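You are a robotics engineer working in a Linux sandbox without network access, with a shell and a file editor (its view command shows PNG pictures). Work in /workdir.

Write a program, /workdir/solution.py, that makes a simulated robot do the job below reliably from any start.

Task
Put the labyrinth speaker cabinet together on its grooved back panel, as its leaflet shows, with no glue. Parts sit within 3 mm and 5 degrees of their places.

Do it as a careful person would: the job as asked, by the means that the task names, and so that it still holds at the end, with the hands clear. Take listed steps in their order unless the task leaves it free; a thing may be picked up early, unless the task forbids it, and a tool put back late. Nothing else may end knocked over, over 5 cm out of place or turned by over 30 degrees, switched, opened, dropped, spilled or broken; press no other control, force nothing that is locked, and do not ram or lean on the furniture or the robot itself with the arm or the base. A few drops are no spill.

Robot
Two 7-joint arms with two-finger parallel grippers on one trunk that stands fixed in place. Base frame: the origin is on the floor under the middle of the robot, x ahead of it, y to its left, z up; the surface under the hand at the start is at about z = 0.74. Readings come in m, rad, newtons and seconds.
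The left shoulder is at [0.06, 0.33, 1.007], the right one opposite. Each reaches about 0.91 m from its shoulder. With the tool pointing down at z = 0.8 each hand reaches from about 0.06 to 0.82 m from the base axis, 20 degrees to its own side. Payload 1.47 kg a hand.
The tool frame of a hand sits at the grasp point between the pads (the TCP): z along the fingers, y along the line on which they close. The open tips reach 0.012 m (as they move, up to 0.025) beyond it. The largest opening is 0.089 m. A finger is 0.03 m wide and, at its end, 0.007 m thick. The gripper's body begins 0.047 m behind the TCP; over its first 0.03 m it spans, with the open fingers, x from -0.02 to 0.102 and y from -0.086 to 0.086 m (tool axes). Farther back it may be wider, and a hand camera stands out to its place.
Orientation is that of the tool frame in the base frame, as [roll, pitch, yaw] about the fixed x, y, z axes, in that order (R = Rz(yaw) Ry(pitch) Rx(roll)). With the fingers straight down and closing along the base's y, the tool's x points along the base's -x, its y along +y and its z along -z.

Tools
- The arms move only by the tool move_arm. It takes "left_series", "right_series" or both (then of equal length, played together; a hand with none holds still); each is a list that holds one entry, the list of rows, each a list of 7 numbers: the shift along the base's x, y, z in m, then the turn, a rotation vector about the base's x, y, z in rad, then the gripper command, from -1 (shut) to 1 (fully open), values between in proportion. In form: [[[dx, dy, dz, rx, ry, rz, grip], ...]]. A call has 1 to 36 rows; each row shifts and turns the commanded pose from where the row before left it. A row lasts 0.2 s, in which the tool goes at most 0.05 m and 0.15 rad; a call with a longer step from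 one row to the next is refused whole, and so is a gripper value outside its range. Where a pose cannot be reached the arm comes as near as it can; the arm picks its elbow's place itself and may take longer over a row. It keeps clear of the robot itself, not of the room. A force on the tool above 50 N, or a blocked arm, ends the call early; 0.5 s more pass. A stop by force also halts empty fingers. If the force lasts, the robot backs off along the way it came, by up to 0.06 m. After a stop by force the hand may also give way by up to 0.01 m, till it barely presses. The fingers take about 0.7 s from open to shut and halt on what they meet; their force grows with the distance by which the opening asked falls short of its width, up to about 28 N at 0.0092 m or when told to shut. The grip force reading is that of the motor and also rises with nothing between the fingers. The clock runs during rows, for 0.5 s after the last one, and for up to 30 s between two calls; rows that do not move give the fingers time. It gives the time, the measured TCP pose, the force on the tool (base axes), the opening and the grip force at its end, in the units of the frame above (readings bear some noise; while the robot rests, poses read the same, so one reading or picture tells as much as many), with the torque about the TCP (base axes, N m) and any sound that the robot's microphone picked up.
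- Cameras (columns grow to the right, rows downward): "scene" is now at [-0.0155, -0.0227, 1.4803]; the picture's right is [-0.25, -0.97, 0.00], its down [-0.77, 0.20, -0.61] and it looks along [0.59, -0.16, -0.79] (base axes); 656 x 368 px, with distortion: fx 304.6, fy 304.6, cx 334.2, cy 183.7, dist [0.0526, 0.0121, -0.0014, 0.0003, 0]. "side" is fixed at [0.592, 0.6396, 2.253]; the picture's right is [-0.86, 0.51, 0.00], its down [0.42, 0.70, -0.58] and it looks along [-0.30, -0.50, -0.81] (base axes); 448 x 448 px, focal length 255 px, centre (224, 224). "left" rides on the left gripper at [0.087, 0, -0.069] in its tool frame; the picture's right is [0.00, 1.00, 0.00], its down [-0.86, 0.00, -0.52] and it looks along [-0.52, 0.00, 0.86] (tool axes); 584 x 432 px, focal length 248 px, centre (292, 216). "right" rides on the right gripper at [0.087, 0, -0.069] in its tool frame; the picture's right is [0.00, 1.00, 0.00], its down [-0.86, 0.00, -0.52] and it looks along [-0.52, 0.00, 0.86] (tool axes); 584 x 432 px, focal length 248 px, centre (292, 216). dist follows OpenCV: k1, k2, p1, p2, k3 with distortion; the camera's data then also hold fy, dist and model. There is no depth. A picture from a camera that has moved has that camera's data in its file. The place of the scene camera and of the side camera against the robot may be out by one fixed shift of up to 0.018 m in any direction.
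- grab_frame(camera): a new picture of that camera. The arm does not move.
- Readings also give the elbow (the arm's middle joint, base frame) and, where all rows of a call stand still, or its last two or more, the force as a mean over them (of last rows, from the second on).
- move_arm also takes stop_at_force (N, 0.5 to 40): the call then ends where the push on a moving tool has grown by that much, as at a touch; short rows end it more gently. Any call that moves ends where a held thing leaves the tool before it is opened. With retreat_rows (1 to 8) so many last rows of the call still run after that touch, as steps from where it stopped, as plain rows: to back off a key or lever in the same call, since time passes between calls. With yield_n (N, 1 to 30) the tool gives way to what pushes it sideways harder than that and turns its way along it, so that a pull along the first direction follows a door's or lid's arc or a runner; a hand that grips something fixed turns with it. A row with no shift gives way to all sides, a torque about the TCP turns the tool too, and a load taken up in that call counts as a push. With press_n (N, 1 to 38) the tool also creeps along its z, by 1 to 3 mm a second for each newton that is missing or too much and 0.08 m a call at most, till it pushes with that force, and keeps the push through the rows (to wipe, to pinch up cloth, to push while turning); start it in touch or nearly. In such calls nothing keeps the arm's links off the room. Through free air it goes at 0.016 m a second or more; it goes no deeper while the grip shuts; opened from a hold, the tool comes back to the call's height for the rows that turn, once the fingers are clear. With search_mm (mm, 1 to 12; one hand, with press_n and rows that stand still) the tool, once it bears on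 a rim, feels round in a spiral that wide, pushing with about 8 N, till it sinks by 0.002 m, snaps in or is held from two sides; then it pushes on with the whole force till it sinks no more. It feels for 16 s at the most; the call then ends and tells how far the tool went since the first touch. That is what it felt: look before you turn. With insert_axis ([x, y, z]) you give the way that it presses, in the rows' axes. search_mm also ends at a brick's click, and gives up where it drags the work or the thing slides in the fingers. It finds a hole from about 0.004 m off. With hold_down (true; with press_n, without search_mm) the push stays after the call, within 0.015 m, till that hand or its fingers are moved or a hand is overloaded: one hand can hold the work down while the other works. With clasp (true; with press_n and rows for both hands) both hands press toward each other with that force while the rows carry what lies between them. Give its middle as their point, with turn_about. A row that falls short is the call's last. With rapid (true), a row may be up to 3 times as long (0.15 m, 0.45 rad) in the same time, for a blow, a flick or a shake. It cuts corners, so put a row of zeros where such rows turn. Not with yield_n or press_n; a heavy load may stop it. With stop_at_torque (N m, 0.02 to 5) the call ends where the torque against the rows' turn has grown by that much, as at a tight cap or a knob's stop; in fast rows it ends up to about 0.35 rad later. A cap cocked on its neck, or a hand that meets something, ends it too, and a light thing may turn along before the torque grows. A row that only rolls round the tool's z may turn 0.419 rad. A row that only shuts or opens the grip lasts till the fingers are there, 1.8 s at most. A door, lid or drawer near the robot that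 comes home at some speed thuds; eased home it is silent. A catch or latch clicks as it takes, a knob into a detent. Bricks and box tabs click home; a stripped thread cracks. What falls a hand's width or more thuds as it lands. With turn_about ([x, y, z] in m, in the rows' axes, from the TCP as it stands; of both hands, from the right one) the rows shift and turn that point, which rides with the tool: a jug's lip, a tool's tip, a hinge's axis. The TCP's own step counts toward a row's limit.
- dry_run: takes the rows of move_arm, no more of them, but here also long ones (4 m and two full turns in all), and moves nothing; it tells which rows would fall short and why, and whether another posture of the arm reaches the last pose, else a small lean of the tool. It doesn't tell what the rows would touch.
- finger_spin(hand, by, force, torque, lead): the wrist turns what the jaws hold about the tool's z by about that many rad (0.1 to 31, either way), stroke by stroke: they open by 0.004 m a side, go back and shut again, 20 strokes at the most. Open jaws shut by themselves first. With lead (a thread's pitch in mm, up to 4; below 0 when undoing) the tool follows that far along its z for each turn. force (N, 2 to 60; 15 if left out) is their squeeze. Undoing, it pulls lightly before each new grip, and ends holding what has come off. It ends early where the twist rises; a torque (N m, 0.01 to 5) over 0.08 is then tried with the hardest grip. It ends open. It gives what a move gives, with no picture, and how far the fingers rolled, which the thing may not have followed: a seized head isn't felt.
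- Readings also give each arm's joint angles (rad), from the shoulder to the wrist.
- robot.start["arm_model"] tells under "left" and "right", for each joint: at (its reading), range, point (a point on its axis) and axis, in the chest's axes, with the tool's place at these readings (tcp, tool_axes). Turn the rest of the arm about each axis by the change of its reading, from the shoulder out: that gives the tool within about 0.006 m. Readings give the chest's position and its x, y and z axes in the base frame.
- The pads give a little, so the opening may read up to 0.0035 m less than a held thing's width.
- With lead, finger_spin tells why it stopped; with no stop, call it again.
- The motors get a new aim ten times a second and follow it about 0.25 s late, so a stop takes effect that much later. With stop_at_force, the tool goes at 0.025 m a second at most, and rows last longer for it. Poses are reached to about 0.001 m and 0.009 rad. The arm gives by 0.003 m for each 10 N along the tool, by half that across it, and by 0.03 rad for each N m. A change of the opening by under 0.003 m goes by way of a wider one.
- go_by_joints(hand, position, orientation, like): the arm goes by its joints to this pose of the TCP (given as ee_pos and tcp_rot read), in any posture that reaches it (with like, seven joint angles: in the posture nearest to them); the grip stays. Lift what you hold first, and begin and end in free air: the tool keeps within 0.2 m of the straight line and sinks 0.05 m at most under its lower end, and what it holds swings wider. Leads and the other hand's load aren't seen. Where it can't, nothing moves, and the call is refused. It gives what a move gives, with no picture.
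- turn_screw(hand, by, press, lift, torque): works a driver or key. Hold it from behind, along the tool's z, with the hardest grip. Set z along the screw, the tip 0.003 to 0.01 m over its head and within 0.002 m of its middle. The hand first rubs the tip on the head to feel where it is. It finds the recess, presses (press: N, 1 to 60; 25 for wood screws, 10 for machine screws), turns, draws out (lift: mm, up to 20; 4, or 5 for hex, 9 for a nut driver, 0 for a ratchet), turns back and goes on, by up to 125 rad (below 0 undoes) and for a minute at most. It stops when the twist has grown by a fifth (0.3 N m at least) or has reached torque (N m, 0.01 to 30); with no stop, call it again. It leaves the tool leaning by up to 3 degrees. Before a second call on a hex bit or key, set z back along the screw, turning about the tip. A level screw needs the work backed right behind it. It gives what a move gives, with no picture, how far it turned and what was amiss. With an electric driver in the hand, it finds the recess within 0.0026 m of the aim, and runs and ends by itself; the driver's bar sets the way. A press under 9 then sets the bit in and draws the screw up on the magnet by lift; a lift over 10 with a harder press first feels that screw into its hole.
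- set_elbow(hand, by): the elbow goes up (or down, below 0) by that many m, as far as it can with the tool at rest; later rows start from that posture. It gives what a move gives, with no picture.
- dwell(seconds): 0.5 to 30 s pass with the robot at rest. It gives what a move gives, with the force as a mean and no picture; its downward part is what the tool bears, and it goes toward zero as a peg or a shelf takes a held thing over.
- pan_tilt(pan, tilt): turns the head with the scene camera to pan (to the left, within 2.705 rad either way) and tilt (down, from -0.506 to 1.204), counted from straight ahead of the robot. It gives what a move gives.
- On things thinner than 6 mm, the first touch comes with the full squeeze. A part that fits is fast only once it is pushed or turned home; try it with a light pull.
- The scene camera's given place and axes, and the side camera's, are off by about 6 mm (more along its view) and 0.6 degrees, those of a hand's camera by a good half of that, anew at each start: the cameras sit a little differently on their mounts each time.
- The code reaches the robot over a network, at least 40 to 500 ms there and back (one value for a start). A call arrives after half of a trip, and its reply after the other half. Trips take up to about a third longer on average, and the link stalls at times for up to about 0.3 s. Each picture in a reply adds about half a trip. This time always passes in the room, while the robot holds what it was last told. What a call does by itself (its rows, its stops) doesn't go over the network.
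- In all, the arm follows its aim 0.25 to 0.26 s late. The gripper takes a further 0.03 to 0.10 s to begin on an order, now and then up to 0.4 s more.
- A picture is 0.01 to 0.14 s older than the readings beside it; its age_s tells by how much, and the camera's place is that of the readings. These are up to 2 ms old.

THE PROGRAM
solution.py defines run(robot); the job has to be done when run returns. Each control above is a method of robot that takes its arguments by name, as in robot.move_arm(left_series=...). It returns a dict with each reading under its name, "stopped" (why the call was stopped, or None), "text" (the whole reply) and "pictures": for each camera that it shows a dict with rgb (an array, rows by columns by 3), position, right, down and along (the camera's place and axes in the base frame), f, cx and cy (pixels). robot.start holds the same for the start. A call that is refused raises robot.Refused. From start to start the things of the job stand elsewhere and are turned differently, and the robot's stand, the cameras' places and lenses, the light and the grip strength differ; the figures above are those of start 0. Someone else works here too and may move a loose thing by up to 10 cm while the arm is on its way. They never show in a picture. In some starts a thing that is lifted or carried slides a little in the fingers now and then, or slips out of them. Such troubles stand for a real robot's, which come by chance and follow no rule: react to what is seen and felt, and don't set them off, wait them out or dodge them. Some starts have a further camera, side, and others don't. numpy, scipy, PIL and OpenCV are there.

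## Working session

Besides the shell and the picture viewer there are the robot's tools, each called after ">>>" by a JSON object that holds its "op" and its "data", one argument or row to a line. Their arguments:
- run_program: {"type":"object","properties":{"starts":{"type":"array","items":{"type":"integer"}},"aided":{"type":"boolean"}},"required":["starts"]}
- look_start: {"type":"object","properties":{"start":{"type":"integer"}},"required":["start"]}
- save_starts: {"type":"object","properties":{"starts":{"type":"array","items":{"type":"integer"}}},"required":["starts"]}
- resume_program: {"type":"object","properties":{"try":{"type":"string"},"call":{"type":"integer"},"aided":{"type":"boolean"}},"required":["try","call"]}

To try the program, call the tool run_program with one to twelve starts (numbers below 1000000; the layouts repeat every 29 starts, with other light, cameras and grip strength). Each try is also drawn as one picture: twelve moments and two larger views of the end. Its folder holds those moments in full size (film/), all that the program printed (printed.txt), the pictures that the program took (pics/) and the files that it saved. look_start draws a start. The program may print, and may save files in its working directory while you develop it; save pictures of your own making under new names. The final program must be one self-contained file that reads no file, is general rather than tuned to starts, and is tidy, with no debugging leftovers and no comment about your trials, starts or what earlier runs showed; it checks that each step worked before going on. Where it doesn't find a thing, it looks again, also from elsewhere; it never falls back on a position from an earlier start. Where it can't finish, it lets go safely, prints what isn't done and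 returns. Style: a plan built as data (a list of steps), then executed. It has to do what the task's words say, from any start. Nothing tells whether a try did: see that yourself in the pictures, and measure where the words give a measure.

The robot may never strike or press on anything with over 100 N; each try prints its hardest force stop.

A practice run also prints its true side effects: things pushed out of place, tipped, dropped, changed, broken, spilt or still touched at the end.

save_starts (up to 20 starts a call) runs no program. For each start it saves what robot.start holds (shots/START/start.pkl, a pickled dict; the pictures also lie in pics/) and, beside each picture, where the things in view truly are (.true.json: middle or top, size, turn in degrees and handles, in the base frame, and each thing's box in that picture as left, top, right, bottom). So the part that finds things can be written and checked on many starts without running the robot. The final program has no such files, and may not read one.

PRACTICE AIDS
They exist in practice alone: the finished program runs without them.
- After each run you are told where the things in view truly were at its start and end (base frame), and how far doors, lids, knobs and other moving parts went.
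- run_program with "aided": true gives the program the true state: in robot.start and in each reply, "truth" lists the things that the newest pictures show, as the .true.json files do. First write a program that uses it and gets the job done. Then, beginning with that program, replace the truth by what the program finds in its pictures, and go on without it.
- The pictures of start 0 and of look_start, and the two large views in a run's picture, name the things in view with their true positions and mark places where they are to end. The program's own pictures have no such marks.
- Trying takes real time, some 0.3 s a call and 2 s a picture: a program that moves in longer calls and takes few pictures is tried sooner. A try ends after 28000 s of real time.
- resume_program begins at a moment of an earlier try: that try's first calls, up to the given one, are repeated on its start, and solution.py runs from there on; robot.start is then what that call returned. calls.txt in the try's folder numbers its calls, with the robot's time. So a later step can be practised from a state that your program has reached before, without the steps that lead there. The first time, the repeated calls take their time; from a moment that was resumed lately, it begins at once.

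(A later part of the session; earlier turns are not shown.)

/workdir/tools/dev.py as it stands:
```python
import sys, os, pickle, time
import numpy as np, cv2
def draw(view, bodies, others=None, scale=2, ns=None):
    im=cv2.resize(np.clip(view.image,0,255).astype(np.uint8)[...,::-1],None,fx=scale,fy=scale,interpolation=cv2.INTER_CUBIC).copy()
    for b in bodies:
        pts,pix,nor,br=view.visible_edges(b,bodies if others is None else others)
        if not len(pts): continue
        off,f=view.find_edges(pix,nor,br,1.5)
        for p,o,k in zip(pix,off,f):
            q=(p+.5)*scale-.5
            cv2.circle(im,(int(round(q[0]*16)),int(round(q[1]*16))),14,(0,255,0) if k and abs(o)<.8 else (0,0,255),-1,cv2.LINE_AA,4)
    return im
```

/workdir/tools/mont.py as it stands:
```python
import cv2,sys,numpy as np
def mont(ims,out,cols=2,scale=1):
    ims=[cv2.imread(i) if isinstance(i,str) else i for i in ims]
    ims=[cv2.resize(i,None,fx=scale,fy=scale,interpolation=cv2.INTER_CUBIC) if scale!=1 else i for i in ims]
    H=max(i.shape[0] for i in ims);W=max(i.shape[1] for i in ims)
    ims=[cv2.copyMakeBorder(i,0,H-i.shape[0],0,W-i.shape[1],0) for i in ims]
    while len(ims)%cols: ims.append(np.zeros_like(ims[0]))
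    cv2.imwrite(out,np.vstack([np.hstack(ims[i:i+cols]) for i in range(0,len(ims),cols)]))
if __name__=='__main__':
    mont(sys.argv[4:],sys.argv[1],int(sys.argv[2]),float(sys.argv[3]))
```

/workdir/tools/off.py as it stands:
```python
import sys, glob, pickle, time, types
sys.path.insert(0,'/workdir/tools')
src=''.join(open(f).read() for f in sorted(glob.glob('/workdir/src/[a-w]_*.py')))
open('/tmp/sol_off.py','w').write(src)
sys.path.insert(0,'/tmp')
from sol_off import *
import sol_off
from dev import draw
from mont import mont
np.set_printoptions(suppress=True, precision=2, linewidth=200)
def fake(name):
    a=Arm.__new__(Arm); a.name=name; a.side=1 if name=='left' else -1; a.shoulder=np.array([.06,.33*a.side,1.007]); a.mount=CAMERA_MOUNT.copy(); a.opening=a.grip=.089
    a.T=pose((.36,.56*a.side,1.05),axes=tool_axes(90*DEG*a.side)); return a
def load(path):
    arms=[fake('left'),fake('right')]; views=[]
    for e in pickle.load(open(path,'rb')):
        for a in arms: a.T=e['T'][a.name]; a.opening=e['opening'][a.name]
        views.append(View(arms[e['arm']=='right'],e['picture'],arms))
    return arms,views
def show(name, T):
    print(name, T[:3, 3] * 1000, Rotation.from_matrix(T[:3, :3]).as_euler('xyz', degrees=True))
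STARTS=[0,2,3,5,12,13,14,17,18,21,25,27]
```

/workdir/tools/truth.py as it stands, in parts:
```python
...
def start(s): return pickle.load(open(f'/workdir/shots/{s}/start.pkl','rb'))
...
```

```bash
cd /workdir; cat exp/trace.py; cat tools/lr.sh tools/ev.sh tools/sum.sh; tools/lr.sh 035_start79 168 270 200 130
```

```text
# ================= development tracing (not part of the final program)
import sys, time, pickle, traceback, os, json, warnings; warnings.simplefilter("ignore")
sys.path.insert(0, '/workdir/tools')
from dev import draw
np.set_printoptions(suppress=True, precision=1, linewidth=220)
LOG = open('log.txt', 'w', buffering=1)
STATE = dict(calls=0, t=0.0, pic=0, bench=None, t0=time.time())
SHAPES = {s.name: s for s in (PANEL, BAFFLE, DIVIDER, SHORT_WALL, LONG_WALL, DAMPER, DOWEL, BLOCK, RACK, REST, MOUTH)}


def log(*a):
    print(f"[{STATE['calls']:4d} {STATE['t']:5.0f}s {time.time() - STATE['t0']:4.0f}r]", *a, file=LOG)


def fmt(T):
    return f"{T[:3, 3] * 1000} {Rotation.from_matrix(T[:3, :3]).as_euler('xyz', degrees=True)}"


class Proxy:
    def __init__(self, robot):
        self._r = robot; self.start = robot.start; self.Refused = robot.Refused

    def __getattr__(self, name):
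        def call(**k):
            STATE['calls'] += 1
            try: r = getattr(self._r, name)(**k)
            except self.Refused as e:
                STATE['calls'] -= 1; log('   REFUSED', name, str(e)[:250]); raise
            STATE['t'] = r.get('time_s', STATE['t'])
            if name == 'dry_run':
                if 'fall short' in r['text']: log('   dry:', r['text'][:260].replace('\n', ' '))
            elif name != 'grab_frame':
                extra = [l[:150] for l in r['text'].split('\n') if not l.startswith(('left_', 'right_', 'time_s', 'chest', 'head', 'left joints', 'right joints'))]
                opts = {a: b for a, b in k.items() if a in ('press_n', 'stop_at_force', 'search_mm')}
                hand = k.get('hand') or ('left' if 'left_series' in k else 'right')
                if extra or name == 'go_by_joints' or 'press_n' in k:
                    b = STATE['bench']; arm = b.arms[hand == 'right']; b.report(r)
                    rel = fmt(inverse(STATE['fitting'].seat()) @ arm.load.where()) if arm.load and STATE.get('fitting') else fmt(arm.T)
                    log('   ', name, hand, opts, rel, 'F', arm.force, 'op', round(arm.opening * 1e3, 1), [e[:70] for e in extra], arm.joints if name != 'move_arm' else '')
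            if 'truth' in r: STATE['truth'] = r['truth']
            return r
        return call


def dump_state(b):
    def ref(c): return None if c is None else c.name if isinstance(c, Arm) else b.bodies.index(c) if c in b.bodies else None
    return dict(bodies=[(x.shape.name, x.T.copy(), ref(x.carrier)) for x in b.bodies], clutter=None if b.clutter is None else b.clutter.depth,
                arms={a.name: dict(mount=a.mount.copy(), cast=a.cast, T=a.T.copy(), opening=a.opening, grip=a.grip, joints=a.joints) for a in b.arms})


def load_state(b, d):
    b.bodies = [Body(SHAPES[n], T) for n, T, _ in d['bodies']]
    for x, (_, _, c) in zip(b.bodies, d['bodies']):
        x.carrier = None if c is None else b.arms[c == 'right'] if isinstance(c, str) else b.bodies[c]
    b.missing = []
    for x in b.bodies:
        if x.carrier and x.carrier.shape is PANEL: x.play = Dropping.play if x.shape is DAMPER else SEATED
        elif x.carrier and x.shape is DOWEL: x.play = SEATED
    b.panel = next((x for x in b.bodies if x.shape is PANEL), None)
    if d['clutter'] is not None:
        b.clutter = Clutter.__new__(Clutter); b.clutter.depth = d['clutter']
    for a in b.arms:
        e = d['arms'][a.name]; a.mount, a.cast, a.grip = e['mount'], e['cast'], e['grip']


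def wrap_method(cls, name, before=None, after=None):
    f = getattr(cls, name)
    def g(self, *a, **k):
        if before: before(self, *a, **k)
        r = f(self, *a, **k)
        if after: after(self, r, *a, **k)
        return r
    setattr(cls, name, g)


def _pic(self, view, arm):
    STATE['pic'] += 1; view.n = STATE['pic']
    os.makedirs('v', exist_ok=True)
    d = dump_state(self); d['clutter'] = None
    d.update(arm=arm.name, tools=view.tools, f=view.focal, centre=view.centre, calls=STATE['calls'], truth=STATE.get('truth'))
    pickle.dump(d, open(f'v/{view.n:03d}.pkl', 'wb'))
    cv2.imwrite(f'v/{view.n:03d}.png', view.image.astype(np.uint8)[..., ::-1])


_fit = fit
def fit(body, views, others, play=ON_TABLE, reaches=(6, 4, 3, 2, 1.5, 1.5), calibrate=()):
    before = body.T.copy()
    r = _fit(body, views, others, play, reaches, calibrate)
    s, t = gap(before, body.T)
    if len(reaches) > 1 and not STATE.get('quiet'):
        log(f'  fit {body.shape.name} v{[v.n for v in views]} r{reaches[0]} sup {r.support:.2f}/{r.count} moved {s * 1000} {t / DEG}', '' if body.carrier else '-> ' + fmt(body.T))
    return r


wrap_method(Bench, '__init__', after=lambda self, r, *a: STATE.update(bench=self))
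wrap_method(Bench, 'picture', after=_pic)
wrap_method(Bench, 'calibrate', after=lambda self, r: [log('  mount', a.name, fmt(inverse(CAMERA_MOUNT) @ a.mount)) for a in self.arms])
wrap_method(Bench, 'pick', before=lambda self, p, arm, g, s: log(f' pick {p.shape.name} {arm.name} at', fmt(p.where()), 'grasp', fmt(g.T), 'spare', round(float(arm.spare_reach(p.where() @ s @ g.T)), 3), 'wrist', round(float(arm.wrist_angle(p.where() @ s @ g.T)), 2)))
wrap_method(Bench, 'close_on', after=lambda self, r, arm, p, g: log('  holds', round(arm.opening * 1e3, 1), 'F', arm.force, 'q', arm.joints))
wrap_method(Planner, 'choose_move', after=lambda self, r: log(' move', r[0], r[2] if r[0] == 'enter' else fmt(r[2]) if r[0] == 'set down' else fmt(r[2][1]), 'value', round(float(self.value[self.part.carrier][-1]), 1)))
wrap_method(Fitting, '__init__', after=lambda self, r, *a: STATE.update(fitting=self))
for _c in (Dropping, Tilting, Righting):
    wrap_method(_c, 'put', after=lambda self, r, e: log('  leave', fmt(self.offset()), 'q', self.arm.joints))
for _c in (Fitting, Pegging, Capping):
    wrap_method(_c, 'check', after=lambda self, r: log('  SEATED', fmt(inverse(self.step.seat) @ self.part.T)))
wrap_method(Pegging, 'descend', after=lambda self, r, T: log('  dowel in hand', fmt(self.part.T), 'hole', (self.place - self.step.seat)[:2, 3] * 1e3))

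def nearest_truth(p):
    key = p.shape.name.split()[0]
    ts = STATE.get('truth') or []
    ts = ts.get('things', []) if isinstance(ts, dict) else ts
    ts = [t for t in ts if key in t['name'] and 'block' not in t['name']]
    if not ts: return ''
    t = min(ts, key=lambda t: np.linalg.norm(t['centre'] - p.where()[:3, 3]))
    return f"TRUE {np.array(t['centre']) * 1e3} yaw {t.get('yaw')} tilt {t.get('tilt')}"


def quietly(name, after):
    f = getattr(Bench, name)
    def g(self, *a, **k):
        was = STATE.get('quiet'); STATE['quiet'] = True; T = a[0].T.copy() if isinstance(a[0], Body) else None; r = 'raised'; t = time.time()
        try:
            r = f(self, *a, **k); return r
        finally:
            STATE['quiet'] = was; after(self, r, T, time.time() - t, *a)
    setattr(Bench, name, g)
quietly('check_hold', lambda self, r, T, t, p, views: log(f'  hold {p.shape.name} v{[v.n for v in views]} moved', gap(T, p.T)[0] * 1e3, gap(T, p.T)[1] / DEG, r or '', f'sup {_fit(replace(p), views, [b for b in self.bodies if b is not p], IN_HAND * 1e-3, (1.5,)).support:.2f}'))
quietly('check_seat', lambda self, r, T, t, p, views: np.abs(T - p.T).max() > 1e-6 and log(f'  POSTURE {p.shape.name} v{[v.n for v in views]}', fmt(T), '->', fmt(p.T)))
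for _n in ('search_fallen', 'search_dowel'): quietly(_n, lambda self, r, T, t, p, views, area: log(f'  FALLEN {p.shape.name} v{[v.n for v in views]} from', fmt(T), '->', r and fmt(p.T), f'{t:.0f}s', r and r != 'raised' and ('free' if p.play is FREE else 'flat', round(float((rate(DOWEL, p.where()[None], [Sight(v, self.bodies) for v in views], 0)[0] if p.shape is DOWEL else _fit(replace(p), views, [b for b in self.bodies if b is not p], SEATED * 1e-2, (1.5,)).support)), 2)), nearest_truth(p)))
_audit = Bench.audit
def audit(self, views, point, *a):
    STATE['quiet'] = True
    try: _audit(self, views, point, *a)
    finally: STATE['quiet'] = False
    rs = []
    for b in self.bodies:
        if not isinstance(b.carrier, Arm):
            T = b.T; rs.append((b, _fit(b, views, self.bodies, SEATED, (3, 2, 1.5)))); b.T = T
    log('  audit', [v.n for v in views], ' '.join(f'{b.shape.name[:3]}{r.support:.2f}/{r.count}' for b, r in rs if r.count > 15))
Bench.audit = audit
wrap_method(Bench, 'sight_dowel', after=lambda self, r, p, vs: log('  sighted', [v.n for v in vs], r, fmt(p.T), rate(DOWEL, p.T[None], [Sight(v, [b for b in self.bodies if b is not p]) for v in vs], 0) * 10, nearest_truth(p)))
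wrap_method(Bench, 'recover', before=lambda self, t: log('RECOVER', type(t).__name__, t))
wrap_method(Bench, 'lose', before=lambda self, b: log('  LOSE', b.shape.name, fmt(b.where())))
wrap_method(Planner, 'in_the_way', after=lambda self, r: log('  DIG', [(b.shape.name, (b.where()[:3, 3] * 1e3).round().tolist()) for b in r]))
wrap_method(Bench, 'drag', before=lambda self, p, arm, tool, shift: log('  DRAG', p.shape.name, arm.name, fmt(tool), shift * 1e3))
wrap_method(Bench, 'put_aside', before=lambda self, p, *a: log('  ASIDE', p.shape.name))
_carry_out = carry_out
def carry_out(bench, step):
    log('STEP', step.name); STATE['fitting'] = None
    pickle.dump(dump_state(bench), open(f'state_{STATE["calls"]:04d}_{PLAN.index(step)}.pkl', 'wb'))
    return _carry_out(bench, step)


_assemble0 = assemble
def assemble(bench):
    try: return _assemble0(bench)
    except Trouble: raise
    except Exception:
        log('Error', traceback.format_exc()); raise


def judge(ts):
    ts = ts.get('things', []) if isinstance(ts, dict) else ts
    p = next(t for t in ts if 'back panel' in t['name']); P = pose(np.r_[p['centre'][:2], .7475], p['yaw'] * DEG); out = []; worst = 0
    for s in PLAN:
        c = [t for t in ts if s.shape.name in t['name'] and 'block' not in t['name']]
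        if not c: out.append(s.name + ' unseen'); continue
        t = min(c, key=lambda t: np.linalg.norm(t['centre'] - (P @ s.seat)[:3, 3]))
        e = (apply(inverse(P), t['centre']) - s.seat[:3, 3]) * 1e3; tilt = abs(wrap(t['tilt'], 90 if s.shape is DAMPER else 180 if s.shape not in (LONG_WALL, BAFFLE) else 360))
        worst = max(worst, np.linalg.norm(e))
        if np.linalg.norm(e) > 2.8 or tilt > 4: out.append(f'{s.name} {e} tilt {tilt}')
    return out or 'OK', round(worst, 1)


_run = run
def run(robot):
    try:
        if os.path.exists('/workdir/exp/resume.txt') and robot.start['time_s'] > 0:
            path, *code = open('/workdir/exp/resume.txt').read().strip().split('\n')
            d = pickle.load(open(path, 'rb'))
            if '/v/' in path:
                import glob
                d['clutter'] = pickle.load(open(glob.glob(path.split('/v/')[0] + '/state_*')[0], 'rb'))['clutter']; STATE['calls'] = d['calls']
            else:
                STATE['calls'], first = map(int, os.path.basename(path)[6:-4].split('_'))
            def find_kit(b):
                load_state(b, d)
                near = lambda name, *p: min((x for x in b.bodies if x.shape.name == name), key=lambda x: np.linalg.norm(x.where()[:2, 3] * 1e3 - p))
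                exec('\n'.join(code), dict(globals(), b=b, near=near))
            Bench.find_kit = find_kit
        _run(Proxy(robot))
    except BaseException:
        log(traceback.format_exc())
        print(traceback.format_exc()[-300:])
    log('END')
    if 'truth' in robot.start:
        try: log('JUDGE', judge(robot.grab_frame(camera='scene')['truth']))
        except Exception as e: log('JUDGE failed', repr(e))
    pickle.dump(dump_state(STATE['bench']), open(f'state_{STATE["calls"]:04d}_{len(PLAN)}.pkl', 'wb'))


#!/bin/bash
# lr.sh run from to [width] : log lines between two call numbers
awk -v a=$2 -v b=$3 '{n=substr($0,2,4)+0} n>=a&&n<=b' /workdir/runs/$1/log.txt | sed -E 's/ +/ /g; s/ [0-9]+s +[0-9]+r\]/]/; s/\[ /[/g; s/-?0\. /0 /g; s/-?0\.\]/0]/g' | cut -c1-${4:-170} | head -${5:-40}
#!/bin/bash
# ev.sh run from to [width] : events between two call numbers
grep -E "STEP|DROPPED|RECOVER|LOSE|FALLEN|DIG|ASIDE|DRAG|GIVEUP|sighted|hand over|set down|Error|REFUSED" /workdir/runs/$1/log.txt | sed -E 's/ +/ /g; s/ [0-9]+s [0-9]+r\]/]/; s/\[ /[/g; s/-0\. /0 /g; s/-0\.\]/0]/g; s/from \[[^]]*\] \[[^]]*\] //; s/RECOVER //' | awk -v a=${2:-0} -v b=${3:-99999} '{n=substr($1,2)+0} n<a||n>b{next} /STEP/{s=$0;next} /LOSE/&&last~/Astray/{next} {if(s&&substr(s,index(s,"STEP"))!=p){print s;p=substr(s,index(s,"STEP"))};s="";print;last=$0}' | cut -c1-${4:-190}
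#!/bin/bash
# sum.sh prefix : one short summary per run
for d in /workdir/runs/$1*; do
  echo "== $(basename $d) $(grep -c SEATED $d/log.txt) seated; $(grep END $d/log.txt | tr -s ' ')"
  grep -E "JUDGE|POSTURE|RECOVER|LOSE|FALLEN|REFUSED|Error|hand over|set down|dry:" $d/log.txt | sed -E 's/ +/ /g' | cut -c1-${2:-170} | head -${3:-12}
done
[174] fit back panel v[35, 36] r5 sup 0.92/1493 moved [0.3 -0.3 0 ] [0 0 0] -> [457.5 20 747.5] [0 0 107.]
[174] fit damper v[35, 36] r5 sup 0.91/80 moved [-1.1 0.4 -0.2] [-0.2 -0.1 -0.1] 
[174] SEATED [-1.1 0.4 -0.2] [-0.2 -0.1 -0.1]
[174] STEP second damper
[174] pick damper right at [898.7 -256.1 763. ] [0 0 4.8] grasp [4.7 0 12.7] [180 -45. 180] spare 0.03 wrist 0.11
[177] fit damper v[37] r5 sup 0.99/74 moved [-0.3 -0.3 0 ] [0 0 0.9] -> [898.4 -256.4 763. ] [0 0 -174.3]
[179] move_arm right {'stop_at_force': 6} [882.3 -257.3 784. ] [179.8 -45. 5.8] F [0.2 0.6 -1.1] op 62.0 ['stopped in row 7 (right hand): the force on the tool changed by as muc'] 
[181] RECOVER Trouble the damper does not come between the fingers
[192] audit [38, 39, 40] bac1.00/518 baf1.00/1110 div0.96/45 div1.00/17 dow0.87/850 dow0.81/111 dow0.75/111 dow0.80/111 dow1.00/111 dam0.84/148
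[192] STEP second damper
[192] pick damper right at [898.6 -256.2 763. ] [0 0 -174.4] grasp [4.7 0 12.7] [180 -45. 180] spare 0.03 wrist 0.09
[195] fit damper v[41] r5 sup 0.88/74 moved [-0.2 0.1 0 ] [0 0 -0.2] -> [898.5 -256.2 763. ] [0 0 -174.6]
[202] RECOVER Trouble the damper does not come between the fingers
[213] audit [42, 43, 44] bac0.99/517 baf1.00/1113 div0.96/54 div0.94/17 dow0.90/857 dow0.84/111 dow0.86/111 dow0.88/111 dow0.88/111 dam1.00/16 dam0.76/148
[213] STEP second damper
[213] pick damper right at [899.7 -255.3 763. ] [0 0 -171.] grasp [4.7 0 12.7] [180 -45. 180] spare 0.029 wrist 0.01
[216] fit damper v[45] r5 sup 0.97/74 moved [-0.2 -0.2 0 ] [0 0 0.6] -> [899.6 -255.4 763. ] [0 0 -170.3]
[218] move_arm right {'stop_at_force': 6} [883.4 -256. 788. ] [-179.8 -44.9 -2.1] F [-1.1 -0.6 -1.4] op 61.8 ['stopped in row 7 (right hand): the force on the tool changed by as muc'] 
[220] RECOVER Trouble the damper does not come between the fingers
[231] audit [46, 47, 48] bac0.99/518 baf1.00/1122 div0.98/50 div0.94/17 dow0.92/853 dow0.74/111 dow0.81/111 dow0.95/111 dow0.98/111 dam1.00/16 dam0.86/148
[231] STEP second damper
[231] pick damper right at [899.6 -255.4 763. ] [0 0 -171.1] grasp [5.7 0 11.3] [180 -60 180] spare 0.038 wrist 0.01
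[234] fit damper v[49] r5 sup 0.81/74 moved [-0.3 -0.5 0 ] [0 0 0] -> [899.3 -255.9 763. ] [0 0 -171.1]
[238] holds 46.5 F [-0.2 0 0.3] q [-0.3 1.4 0.8 1.1 0.3 -0.2 -1.2]
[239] move set down [390 240 763.] [0 0 0] value 9.3
[242] hold damper v[50] moved [-1.9 0 1.5] [0 -0.5 0 ] sup 0.93
[244] move_arm right {'stop_at_force': 3} [193.4 1.7 -17. ] [0.2 0.3 -106.9] F [0 0.2 -0.4] op 46.5 ['stopped in row 6 (right hand): the force on the tool changed by as muc'] 
[247] move_arm right {} [340.9 240.6 800.3] [-179.5 -60.3 -0.3] F [-0.4 0.1 -0.8] op 56.0 ['right hand out of reach, approached as far as the arm can: row 2 (row '] 
[247] pick damper left at [388.6 239.9 763. ] [0 0 0] grasp [0 0 14.6] [180 0 0] spare 0.384 wrist 0.37
[248] move_arm right {} [340 240.4 801.2] [-179.6 -60.3 -0.3] F [0.7 0.7 -0.3] op 56.0 ['right hand out of reach, approached as far as the arm can: row 1 (row '] 
[248] RECOVER Trouble the right arm did not get there: fell short
[249] move_arm right {'stop_at_force': 12} [340.1 240.4 801.1] [-179.6 -60.3 -0.3] F [0 -0.5 -0.4] op 56.0 ['right hand out of reach, approached as far as the arm can: row 1 (row '] 
[250] move_arm right {} [340.2 240.4 801.1] [-179.6 -60.3 -0.3] F [0.6 -1.1 0.4] op 56.0 ['right hand out of reach, approached as far as the arm can: row 1 (row '] 
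[250] STEP second damper
[250] pick damper left at [388.6 239.9 763. ] [0 0 0] grasp [0 0 14.6] [180 0 0] spare 0.384 wrist 0.37
[251] move_arm right {} [340.1 240.4 801.1] [-179.6 -60.3 -0.3] F [0.1 0.7 -0.6] op 56.0 ['right hand out of reach, approached as far as the arm can: row 1 (row '] 
[251] RECOVER Trouble the right arm did not get there: fell short
[252] move_arm right {'stop_at_force': 12} [340.1 240.4 801.1] [-179.6 -60.3 -0.3] F [0.8 -0.1 -0.4] op 56.0 ['right hand out of reach, approached as far as the arm can: row 1 (row '] 
[253] move_arm right {} [340.1 240.4 801.1] [-179.6 -60.3 -0.3] F [0.4 0.8 0.4] op 56.0 ['right hand out of reach, approached as far as the arm can: row 1 (row '] 
[253] STEP second damper
[253] pick damper left at [388.6 239.9 763. ] [0 0 0] grasp [0 0 14.6] [180 0 0] spare 0.384 wrist 0.37
[254] move_arm right {} [340.2 240.4 801.1] [-179.6 -60.3 -0.3] F [-0.9 0.1 0.4] op 56.0 ['right hand out of reach, approached as far as the arm can: row 1 (row '] 
[254] RECOVER Trouble the right arm did not get there: fell short
[255] move_arm right {'stop_at_force': 12} [340.1 240.4 801.1] [-179.6 -60.3 -0.3] F [-0.5 0.3 -0.2] op 56.0 ['right hand out of reach, approached as far as the arm can: row 1 (row '] 
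[256] move_arm right {} [340.1 240.4 801.1] [-179.6 -60.3 -0.3] F [-0.2 -0.6 -0.7] op 56.0 ['right hand out of reach, approached as far as the arm can: row 1 (row '] 
[256] STEP second damper
[256] pick damper left at [388.6 239.9 763. ] [0 0 0] grasp [0 0 14.6] [180 0 0] spare 0.384 wrist 0.37
[257] move_arm right {} [340.1 240.4 801.1] [-179.6 -60.3 -0.3] F [1.2 0.2 -0.2] op 56.0 ['right hand out of reach, approached as far as the arm can: row 1 (row '] 
[257] RECOVER Trouble the right arm did not get there: fell short
[258] move_arm right {'stop_at_force': 12} [340.1 240.4 801.1] [-179.6 -60.3 -0.3] F [0.1 -0.5 0.8] op 56.0 ['right hand out of reach, approached as far as the arm can: row 1 (row '] 
[259] move_arm right {} [340.1 240.4 801.1] [-179.6 -60.3 -0.3] F [0 0.2 -0.9] op 56.0 ['right hand out of reach, approached as far as the arm can: row 1 (row '] 
[259] STEP second damper
[259] pick damper left at [388.6 239.9 763. ] [0 0 0] grasp [0 0 14.6] [180 0 0] spare 0.384 wrist 0.37
[260] move_arm right {} [340.1 240.4 801.1] [-179.6 -60.3 -0.3] F [0.1 0.5 0.3] op 56.0 ['right hand out of reach, approached as far as the arm can: row 1 (row '] 
[260] RECOVER Trouble the right arm did not get there: fell short
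[261] move_arm right {'stop_at_force': 12} [340.2 240.4 801.1] [-179.6 -60.3 -0.3] F [0.2 -0.1 -0.1] op 56.0 ['right hand out of reach, approached as far as the arm can: row 1 (row '] 
[262] move_arm right {} [340.2 240.4 801.1] [-179.6 -60.3 -0.3] F [0.4 0.1 0.1] op 56.0 ['right hand out of reach, approached as far as the arm can: row 1 (row '] 
[262] STEP second damper
[262] pick damper left at [388.6 239.9 763. ] [0 0 0] grasp [0 0 14.6] [180 0 0] spare 0.384 wrist 0.37
[263] move_arm right {} [340.2 240.4 801.1] [-179.6 -60.3 -0.3] F [1.1 0.4 1. ] op 56.0 ['right hand out of reach, approached as far as the arm can: row 1 (row '] 
[264] move_arm right {'stop_at_force': 12} [340.1 240.4 801.1] [-179.6 -60.3 -0.3] F [0.2 0.6 0.5] op 56.0 ['right hand out of reach, approached as far as the arm can: row 1 (row '] 
[265] move_arm right {} [340.1 240.4 801.1] [-179.6 -60.3 -0.3] F [-0.1 -0.2 0.4] op 56.0 ['right hand out of reach, approached as far as the arm can: row 1 (row '] 
[266] move_arm right {} [340.2 240.4 801.1] [-179.6 -60.3 -0.3] F [1.4 -0.8 -0.3] op 56.0 ['right hand out of reach, approached as far as the arm can: row 1 (row '] 
[266] END
[266] JUDGE (['second damper [-51.6 0.3 0 ] tilt 0.0', 'first short wall [261.3 -220.1 -1. ] tilt 0.0', 'second short wall [43.3 -220.1 -1. ] tilt 0.0', 'first long wall [126. -226.8 -1. ] tilt 0.0', 
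```

```bash
cd /workdir; ls runs/035_start79 runs/035_start79/film | head -40; sed -n 245,252p runs/035_start79/calls.txt | cut -c1-400; cat runs/035_start79/printed.txt | head -30; cat tools/vw.py
```

```text
runs/035_start79:
calls.txt
film
film.png
log.txt
pics
printed.txt
solution.py
state_0056_0.pkl
state_0089_1.pkl
state_0121_2.pkl
state_0147_3.pkl
state_0174_4.pkl
state_0192_4.pkl
state_0213_4.pkl
state_0231_4.pkl
state_0250_4.pkl
state_0253_4.pkl
state_0256_4.pkl
state_0259_4.pkl
state_0262_4.pkl
state_0266_14.pkl
v

runs/035_start79/film:
00_0s.png
01_28s.png
02_48s.png
03_76s.png
04_130s.png
05_163s.png
06_195s.png
07_248s.png
08_313s.png
09_395s.png
10_468s.png
11_534s.png
245 509.6 s move_arm
246 511.2 s move_arm
247 512.3 s move_arm
248 513.6 s move_arm
249 514.6 s move_arm
250 515.7 s move_arm
251 516.9 s move_arm
252 518.0 s move_arm
second damper: the damper does not come between the fingers
second damper: the damper does not come between the fingers
second damper: the damper does not come between the fingers
second damper: the right arm did not get there: fell short
second damper: the right arm did not get there: fell short
second damper: the right arm did not get there: fell short
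second damper: the right arm did not get there: fell short
second damper: the right arm did not get there: fell short
second damper: the right arm did not get there: fell short
Cannot go on: the right arm did not get there: fell short
The right hand is not clear: the right arm did not get there: fell short
Not done: second damper, first short wall, second short wall, first long wall, second long wall, first dowel, second dowel, third dowel, fourth dowel, baffle
"""vw.py run n1 n2 ... : overlays of logged views (state of the next view, i.e. after the fits)"""
import sys, os; sys.path.insert(0,'/workdir/tools')
from off import *
SHAPES = {s.name: s for s in (PANEL, BAFFLE, DIVIDER, SHORT_WALL, LONG_WALL, DAMPER, DOWEL, BLOCK, RACK, REST)}
def state(run,n,arms=None):
    d=pickle.load(open(f'/workdir/runs/{run}/v/{n:03d}.pkl','rb'))
    arms=arms or [fake('left'),fake('right')]
    for a in arms:
        e=d['arms'][a.name]; a.mount,a.cast,a.grip,a.T,a.opening=e['mount'],e['cast'],e['grip'],e['T'],e['opening']; a.load=None
    B=[Body(SHAPES[k],T) for k,T,_ in d['bodies']]
    for x,(_,_,c) in zip(B,d['bodies']): x.carrier=None if c is None else arms[c=='right'] if isinstance(c,str) else B[c]
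    arm=arms[d['arm']=='right']; C=d['tools'][arm.name]@CAMERA_MOUNT
    p=dict(rgb=cv2.imread(f'/workdir/runs/{run}/v/{n:03d}.png')[...,::-1],f=d['f'],cx=d['centre'][0]+.5,cy=d['centre'][1]+.5,right=C[:3,0],down=C[:3,1],along=C[:3,2])
    v=View(arm,p,arms); v.n=n
    return v,B,arms
if __name__=='__main__':
    ims=[]; run=None
    for a in sys.argv[1:]:
        if 'start' in a: run=a; continue
        raw=a.endswith('r'); v,B,_=state(run,int(a.rstrip('r')))
        ims.append(draw(v,[] if raw else B,scale=1.5 if len(sys.argv)<7 else 1.1))
    mont(ims,'/workdir/view/m0.png',2 if len(sys.argv)<7 else 3)


def bench_of(run, name=None):
    path = sorted(glob.glob(f'/workdir/runs/{run}/state_*.pkl'))[-1] if name is None else f'/workdir/runs/{run}/{name}'
    d=pickle.load(open(path,'rb')); b=Bench.__new__(Bench); b.arms=[fake('left'),fake('right')]
    for a in b.arms:
        e=d['arms'][a.name]; a.mount,a.cast,a.grip,a.T,a.opening,a.joints=e['mount'],e['cast'],e['grip'],e['T'],e['opening'],e['joints']; a.load=None; a.aim=a.T
    b.bodies=[Body(SHAPES[k],T) for k,T,_ in d['bodies']]
    for x,(_,_,c) in zip(b.bodies,d['bodies']): x.carrier=None if c is None else b.arms[c=='right'] if isinstance(c,str) else b.bodies[c]
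    for x in b.bodies:
        if x.carrier and getattr(x.carrier,'shape',0) is PANEL: x.play=Dropping.play if x.shape is DAMPER else SEATED
    b.panel=next((x for x in b.bodies if x.shape is PANEL),None); b.searched_in_vain=False; b.missing=[]; b.failed_grasps=[]; b.false_finds=[]
    b.clutter=Clutter.__new__(Clutter); b.clutter.depth=d['clutter']
    return b
```

View /workdir/runs/035_start79/film.png

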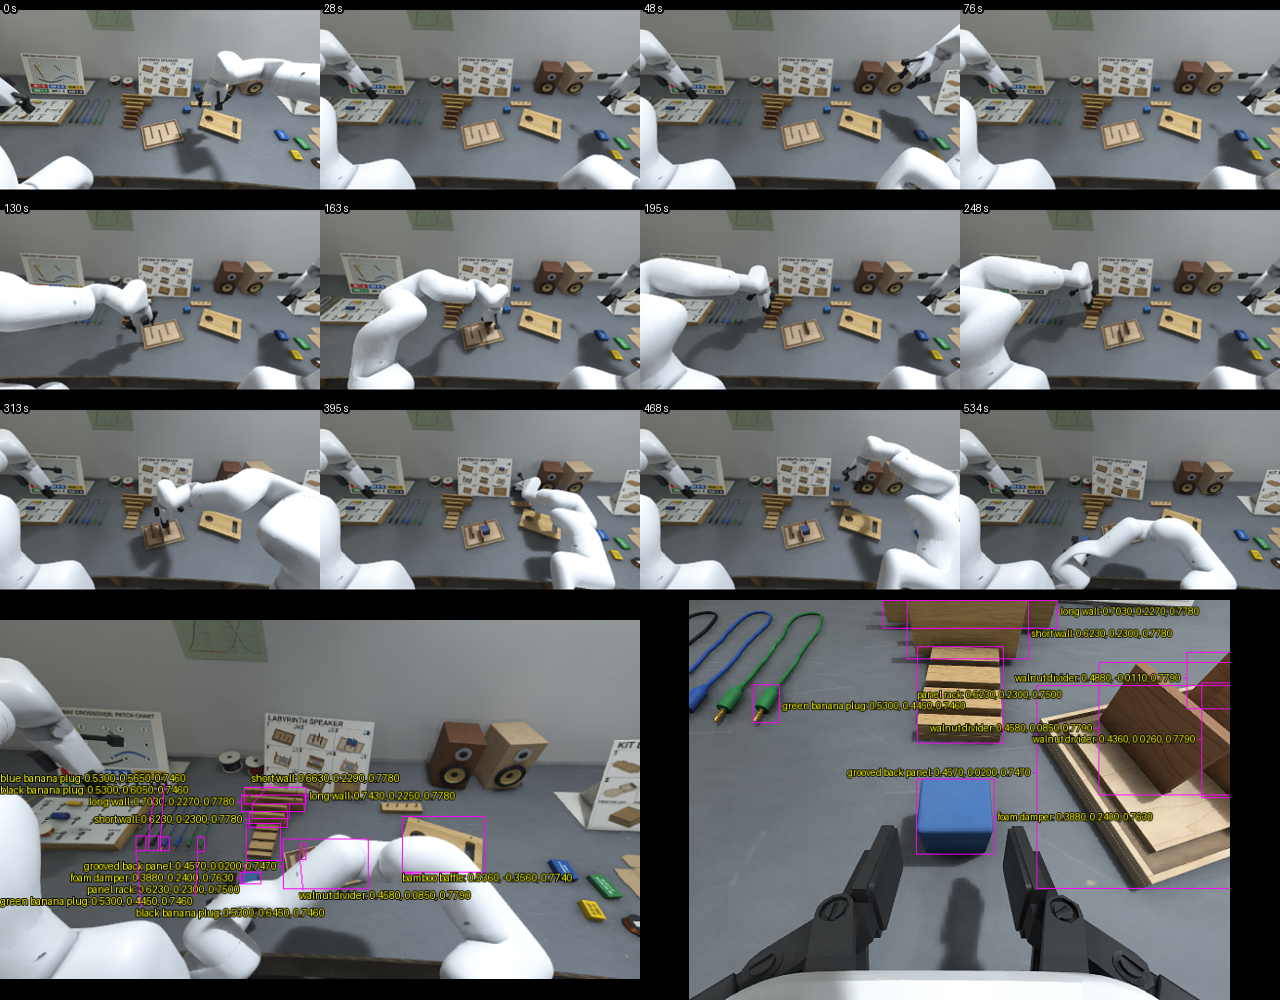

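```bash
cd /workdir; python tools/vw.py 035_start79 37 38r 39r 40r 41 45 >/dev/null 2>&1; sed -n 1,60p src/b_shapes.py | grep -n "gripper_boxes" ; grep -n "def gripper_boxes" -A24 src/b_shapes.py; tools/lr.sh 035_start56 172 204 200 30
```

```text
[175] fit back panel v[35, 36] r5 sup 0.88/1447 moved [0.2 -0.4 0 ] [0 0 0] -> [532.3 -130.3 747.5] [0 0 -14.6]
[175] fit damper v[35, 36] r5 sup 0.96/72 moved [0.4 2.1 -0.1] [-0.1 0.1 0.8] 
[175] SEATED [0.4 2.1 -0.1] [-0.1 0.1 0.8]
[175] STEP second damper
[175] pick damper left at [894.5 173.5 763. ] [0 0 45.8] grasp [0 3.8 14.5] [180 30 90] spare 0.021 wrist -0.67
[178] fit damper v[37] r5 sup 0.77/74 moved [0.8 -0.5 0 ] [0 0 -0.6] -> [895.3 173. 763. ] [90 0 -134.7]
[180] move_arm left {'stop_at_force': 6} [890.4 186.2 777.9] [-179. -60.6 -45.5] F [0.6 -3.6 1.8] op 56.8 ['the left forearm leant on something, up to 22 N'] 
[181] move_arm left {} [890.4 186. 778. ] [-178.9 -60.6 -45.6] F [0.2 0 0.5] op 56.8 ['the left forearm leant on something, up to 22 N'] 
[182] move_arm left {'stop_at_force': 12} [845.2 216.6 787.3] [179.2 -59.6 -44.1] F [-0.1 -0.1 -0.1] op 56.8 ['the left forearm leant on something, up to 21 N'] 
[182] RECOVER Trouble the damper does not come between the fingers
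[193] audit [38, 39, 40] bac1.00/432 rac0.85/2896 sho0.89/438 sho0.98/433 lon0.99/746 lon0.72/778 dow0.95/44 dam0.90/148
[193] STEP second damper
[193] pick damper left at [895. 173.1 763. ] [90 0 -133.6] grasp [0 -5.3 13.3] [180 45. -90] spare 0.006 wrist -0.62
[196] fit damper v[41] r5 sup 0.85/74 moved [-0.1 0 0 ] [0 0 -0.6] -> [894.9 173.2 763. ] [-90 0 45.8]
[202] holds 38.9 F [0.1 0 0 ] q [-0.1 1.5 0.8 0.7 -0.2 0.5 -0.9]
[203] move set down [360 60 763.] [0 0 0] value 8.4
```

View /workdir/view/m0.png

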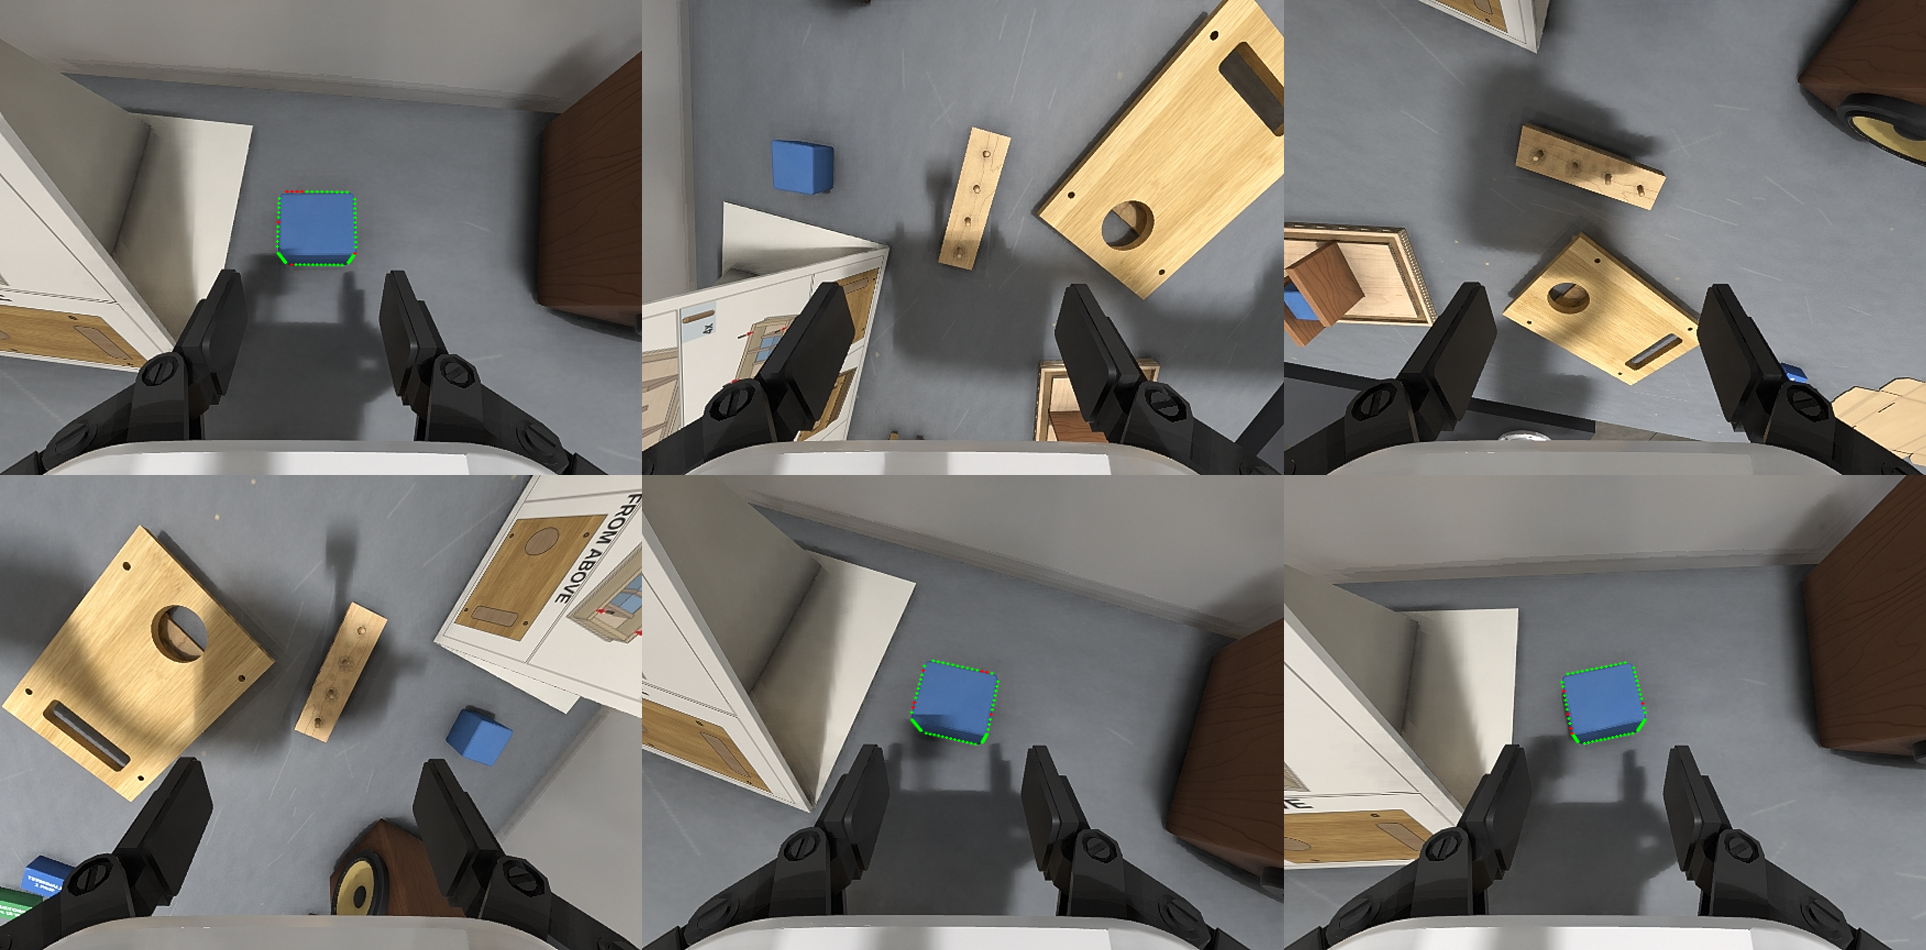

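```bash
cd /workdir; grep -c "leant" runs/0*/log.txt | grep -v ":0"; grep -h "leant" runs/0*/log.txt | sed -E 's/ +/ /g' | cut -c1-200 | head -20; grep -n "def gripper_boxes" -A24 src/*.py | cut -d- -f3- ; python tools/vw.py 035_start56 37 38r 39r 40r 41 4r >/dev/null 2>&1
```

```text
runs/035_start56/log.txt:3
[ 180 323s 370r] move_arm left {'stop_at_force': 6} [890.4 186.2 777.9] [-179. -60.6 -45.5] F [ 0.6 -3.6 1.8] op 56.8 ['the left forearm leant on something, up to 22 N'] 
[ 181 324s 371r] move_arm left {} [890.4 186. 778. ] [-178.9 -60.6 -45.6] F [ 0.2 -0. 0.5] op 56.8 ['the left forearm leant on something, up to 22 N'] 
[ 182 328s 374r] move_arm left {'stop_at_force': 12} [845.2 216.6 787.3] [179.2 -59.6 -44.1] F [-0.1 -0.1 -0.1] op 56.8 ['the left forearm leant on something, up to 21 N'] 
src/c_vision.py:15:def gripper_boxes(opening):
    """The gripper as (pose, half size) boxes in the tool frame."""
    half, tip = opening / 2 / MM, finger_reach(opening) / MM
    spans = [((-23, 23), (-52, 52), (-75, -47)), ((-48, 33), (-52, 52), (-170, -75)),
             ((60, 102), (-18, 18), (-100, -72))]
    for side in (1, -1):
        for width, thickness, front, back in FINGER:
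            spans.append(((-width, width), (side * half, side * (half + thickness)), (tip - back, tip - front)))
    return [(pose(np.mean(s, axis=1) * MM), np.ptp(s, axis=1) * MM / 2) for s in spans]


def first_hit(eye, rays, T, half):
    """The multiple of each ray at which it enters a box, or infinity."""
    start = apply(inverse(T), eye)
    step = rays @ T[:3, :3]
    step[np.abs(step) < 1e-9] = 1e-9
    a, b = (-half - start) / step, (half - start) / step
    enter, leave = np.minimum(a, b).max(-1), np.maximum(a, b).min(-1)
    return np.where((enter < leave) & (leave > 0), enter, np.inf)


class View:
    """A picture of a hand's camera, with the state of both hands when it was taken."""

    def __init__(self, arm, picture, arms):
```

View /workdir/runs/035_start56/film.png

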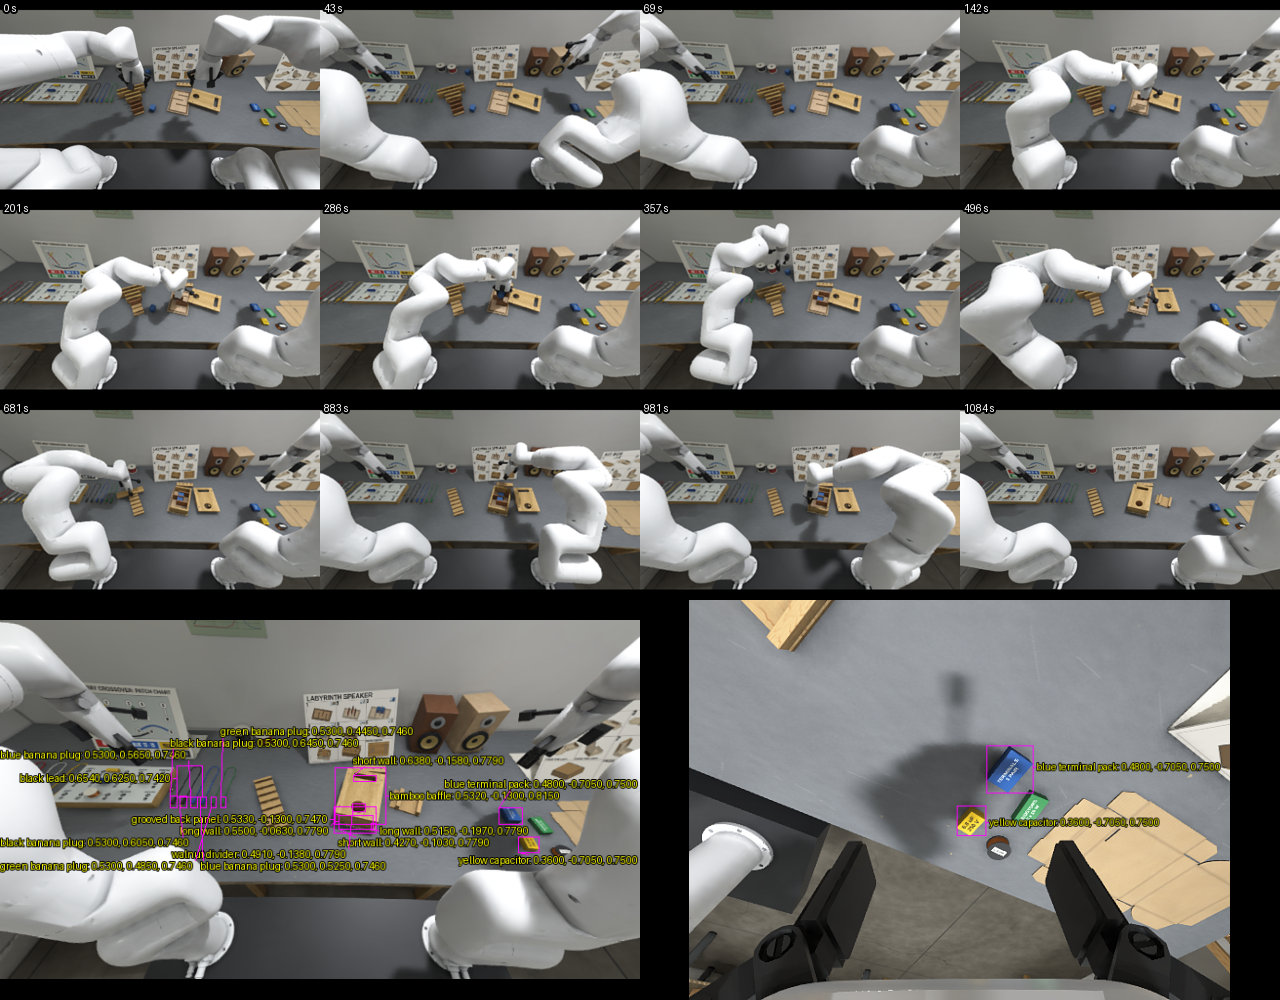

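```bash
cd /workdir; cat tools/off.py | head -40; python - <<'E'
import pickle,numpy as np,glob
np.set_printoptions(suppress=True,precision=3,linewidth=200)
s=pickle.load(open(sorted(glob.glob('shots/*/start.pkl'))[0],'rb'))
m=s['arm_model']['left']
print(m.keys() if isinstance(m,dict) else type(m))
for k,v in m.items():
    if isinstance(v,list) and isinstance(v[0],dict):
        for j in v: print(j)
    else: print(k,v)
print([k for k in s.keys()])
E
ls exp tools
```

```text
import sys, glob, pickle, time, types
sys.path.insert(0,'/workdir/tools')
src=''.join(open(f).read() for f in sorted(glob.glob('/workdir/src/[a-w]_*.py')))
open('/tmp/sol_off.py','w').write(src)
sys.path.insert(0,'/tmp')
from sol_off import *
import sol_off
from dev import draw
from mont import mont
np.set_printoptions(suppress=True, precision=2, linewidth=200)
def fake(name):
    a=Arm.__new__(Arm); a.name=name; a.side=1 if name=='left' else -1; a.shoulder=np.array([.06,.33*a.side,1.007]); a.mount=CAMERA_MOUNT.copy(); a.opening=a.grip=.089
    a.T=pose((.36,.56*a.side,1.05),axes=tool_axes(90*DEG*a.side)); return a
def load(path):
    arms=[fake('left'),fake('right')]; views=[]
    for e in pickle.load(open(path,'rb')):
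        for a in arms: a.T=e['T'][a.name]; a.opening=e['opening'][a.name]
        views.append(View(arms[e['arm']=='right'],e['picture'],arms))
    return arms,views
def show(name, T):
    print(name, T[:3, 3] * 1000, Rotation.from_matrix(T[:3, :3]).as_euler('xyz', degrees=True))
STARTS=[0,2,3,5,12,13,14,17,18,21,25,27]
dict_keys(['at', 'range', 'point', 'axis', 'slides', 'tcp', 'tool_axes'])
at [0.68836, -0.27, -0.24609, 2.04169, -0.0665, 1.36275, -2.67664]
range [[-3.05433, 3.05433], [-2.02458, 2.05949], [-3.05433, 3.05433], [-0.05236, 3.15905], [-3.05433, 3.05433], [-1.65806, 3.10669], [-3.05433, 3.05433]]
point [[0.06, 0.33, 0.0], [0.06, 0.33, 0.0], [-0.0004, 0.3797, 0.2824], [0.0457, 0.3584, 0.296], [0.3618, 0.2057, 0.3009], [0.3618, 0.2057, 0.3009], [0.4298, 0.1716, 0.2039]]
axis [[0.0, 0.0, -1.0], [0.6352, 0.7723, 0.0], [0.2061, -0.1695, -0.9638], [0.4347, 0.8982, -0.065], [-0.8748, 0.4383, 0.2066], [0.448, 0.894, 0.0], [0.0, 0.0, 1.0]]
slides [False, False, False, False, False, False, False]
tcp [0.4298, 0.1716, 0.0541]
tool_axes [[-1.0, -0.0004, 0.0], [-0.0004, 1.0, 0.0], [0.0, 0.0, -1.0]]
['stopped', 'text', 'time_s', 'left_ee_pos', 'left_tcp_rot', 'left_contact_force', 'left_torque', 'left_gripper_width', 'left_gripper_force', 'left_joint angles', 'left_elbow', 'right_ee_pos', 'right_tcp_rot', 'right_contact_force', 'right_torque', 'right_gripper_width', 'right_gripper_force', 'right_joint angles', 'right_elbow', 'chest position', 'chest axes', 'head pan, tilt', 'pictures', 'arm_model']
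exp:
aud.py
cap.py
col.py
common.py
dcrop.py
dl.py
dl2.py
dl3.py
dl4.py
dl5.py
dl6.py
dow.py
dr.py
drop.json
drop.py
e1.py
e2.py
e3.py
e4.py
e5.py
fall.py
fall2.py
fing.py
fing2.py
fl.py
h1.py
h2.py
h3.py
hd.py
inhand.py
inset.py
kit.py
leaf.py
overlap.py
p1.py
p2.py
q1.py
q2.py
resume.old
s1.py
src_0400
t1.py
t2.py
t3.py
t4.py
trace.py
x1.py
x2.py

tools:
__pycache__
ba0.py
cap.sh
crop.py
dev.py
ed.py
ev.sh
geo.py
lg.sh
lr.sh
mont.py
moved.py
off.py
stat.py
sum.sh
summ.py
truth.py
vw.py
```

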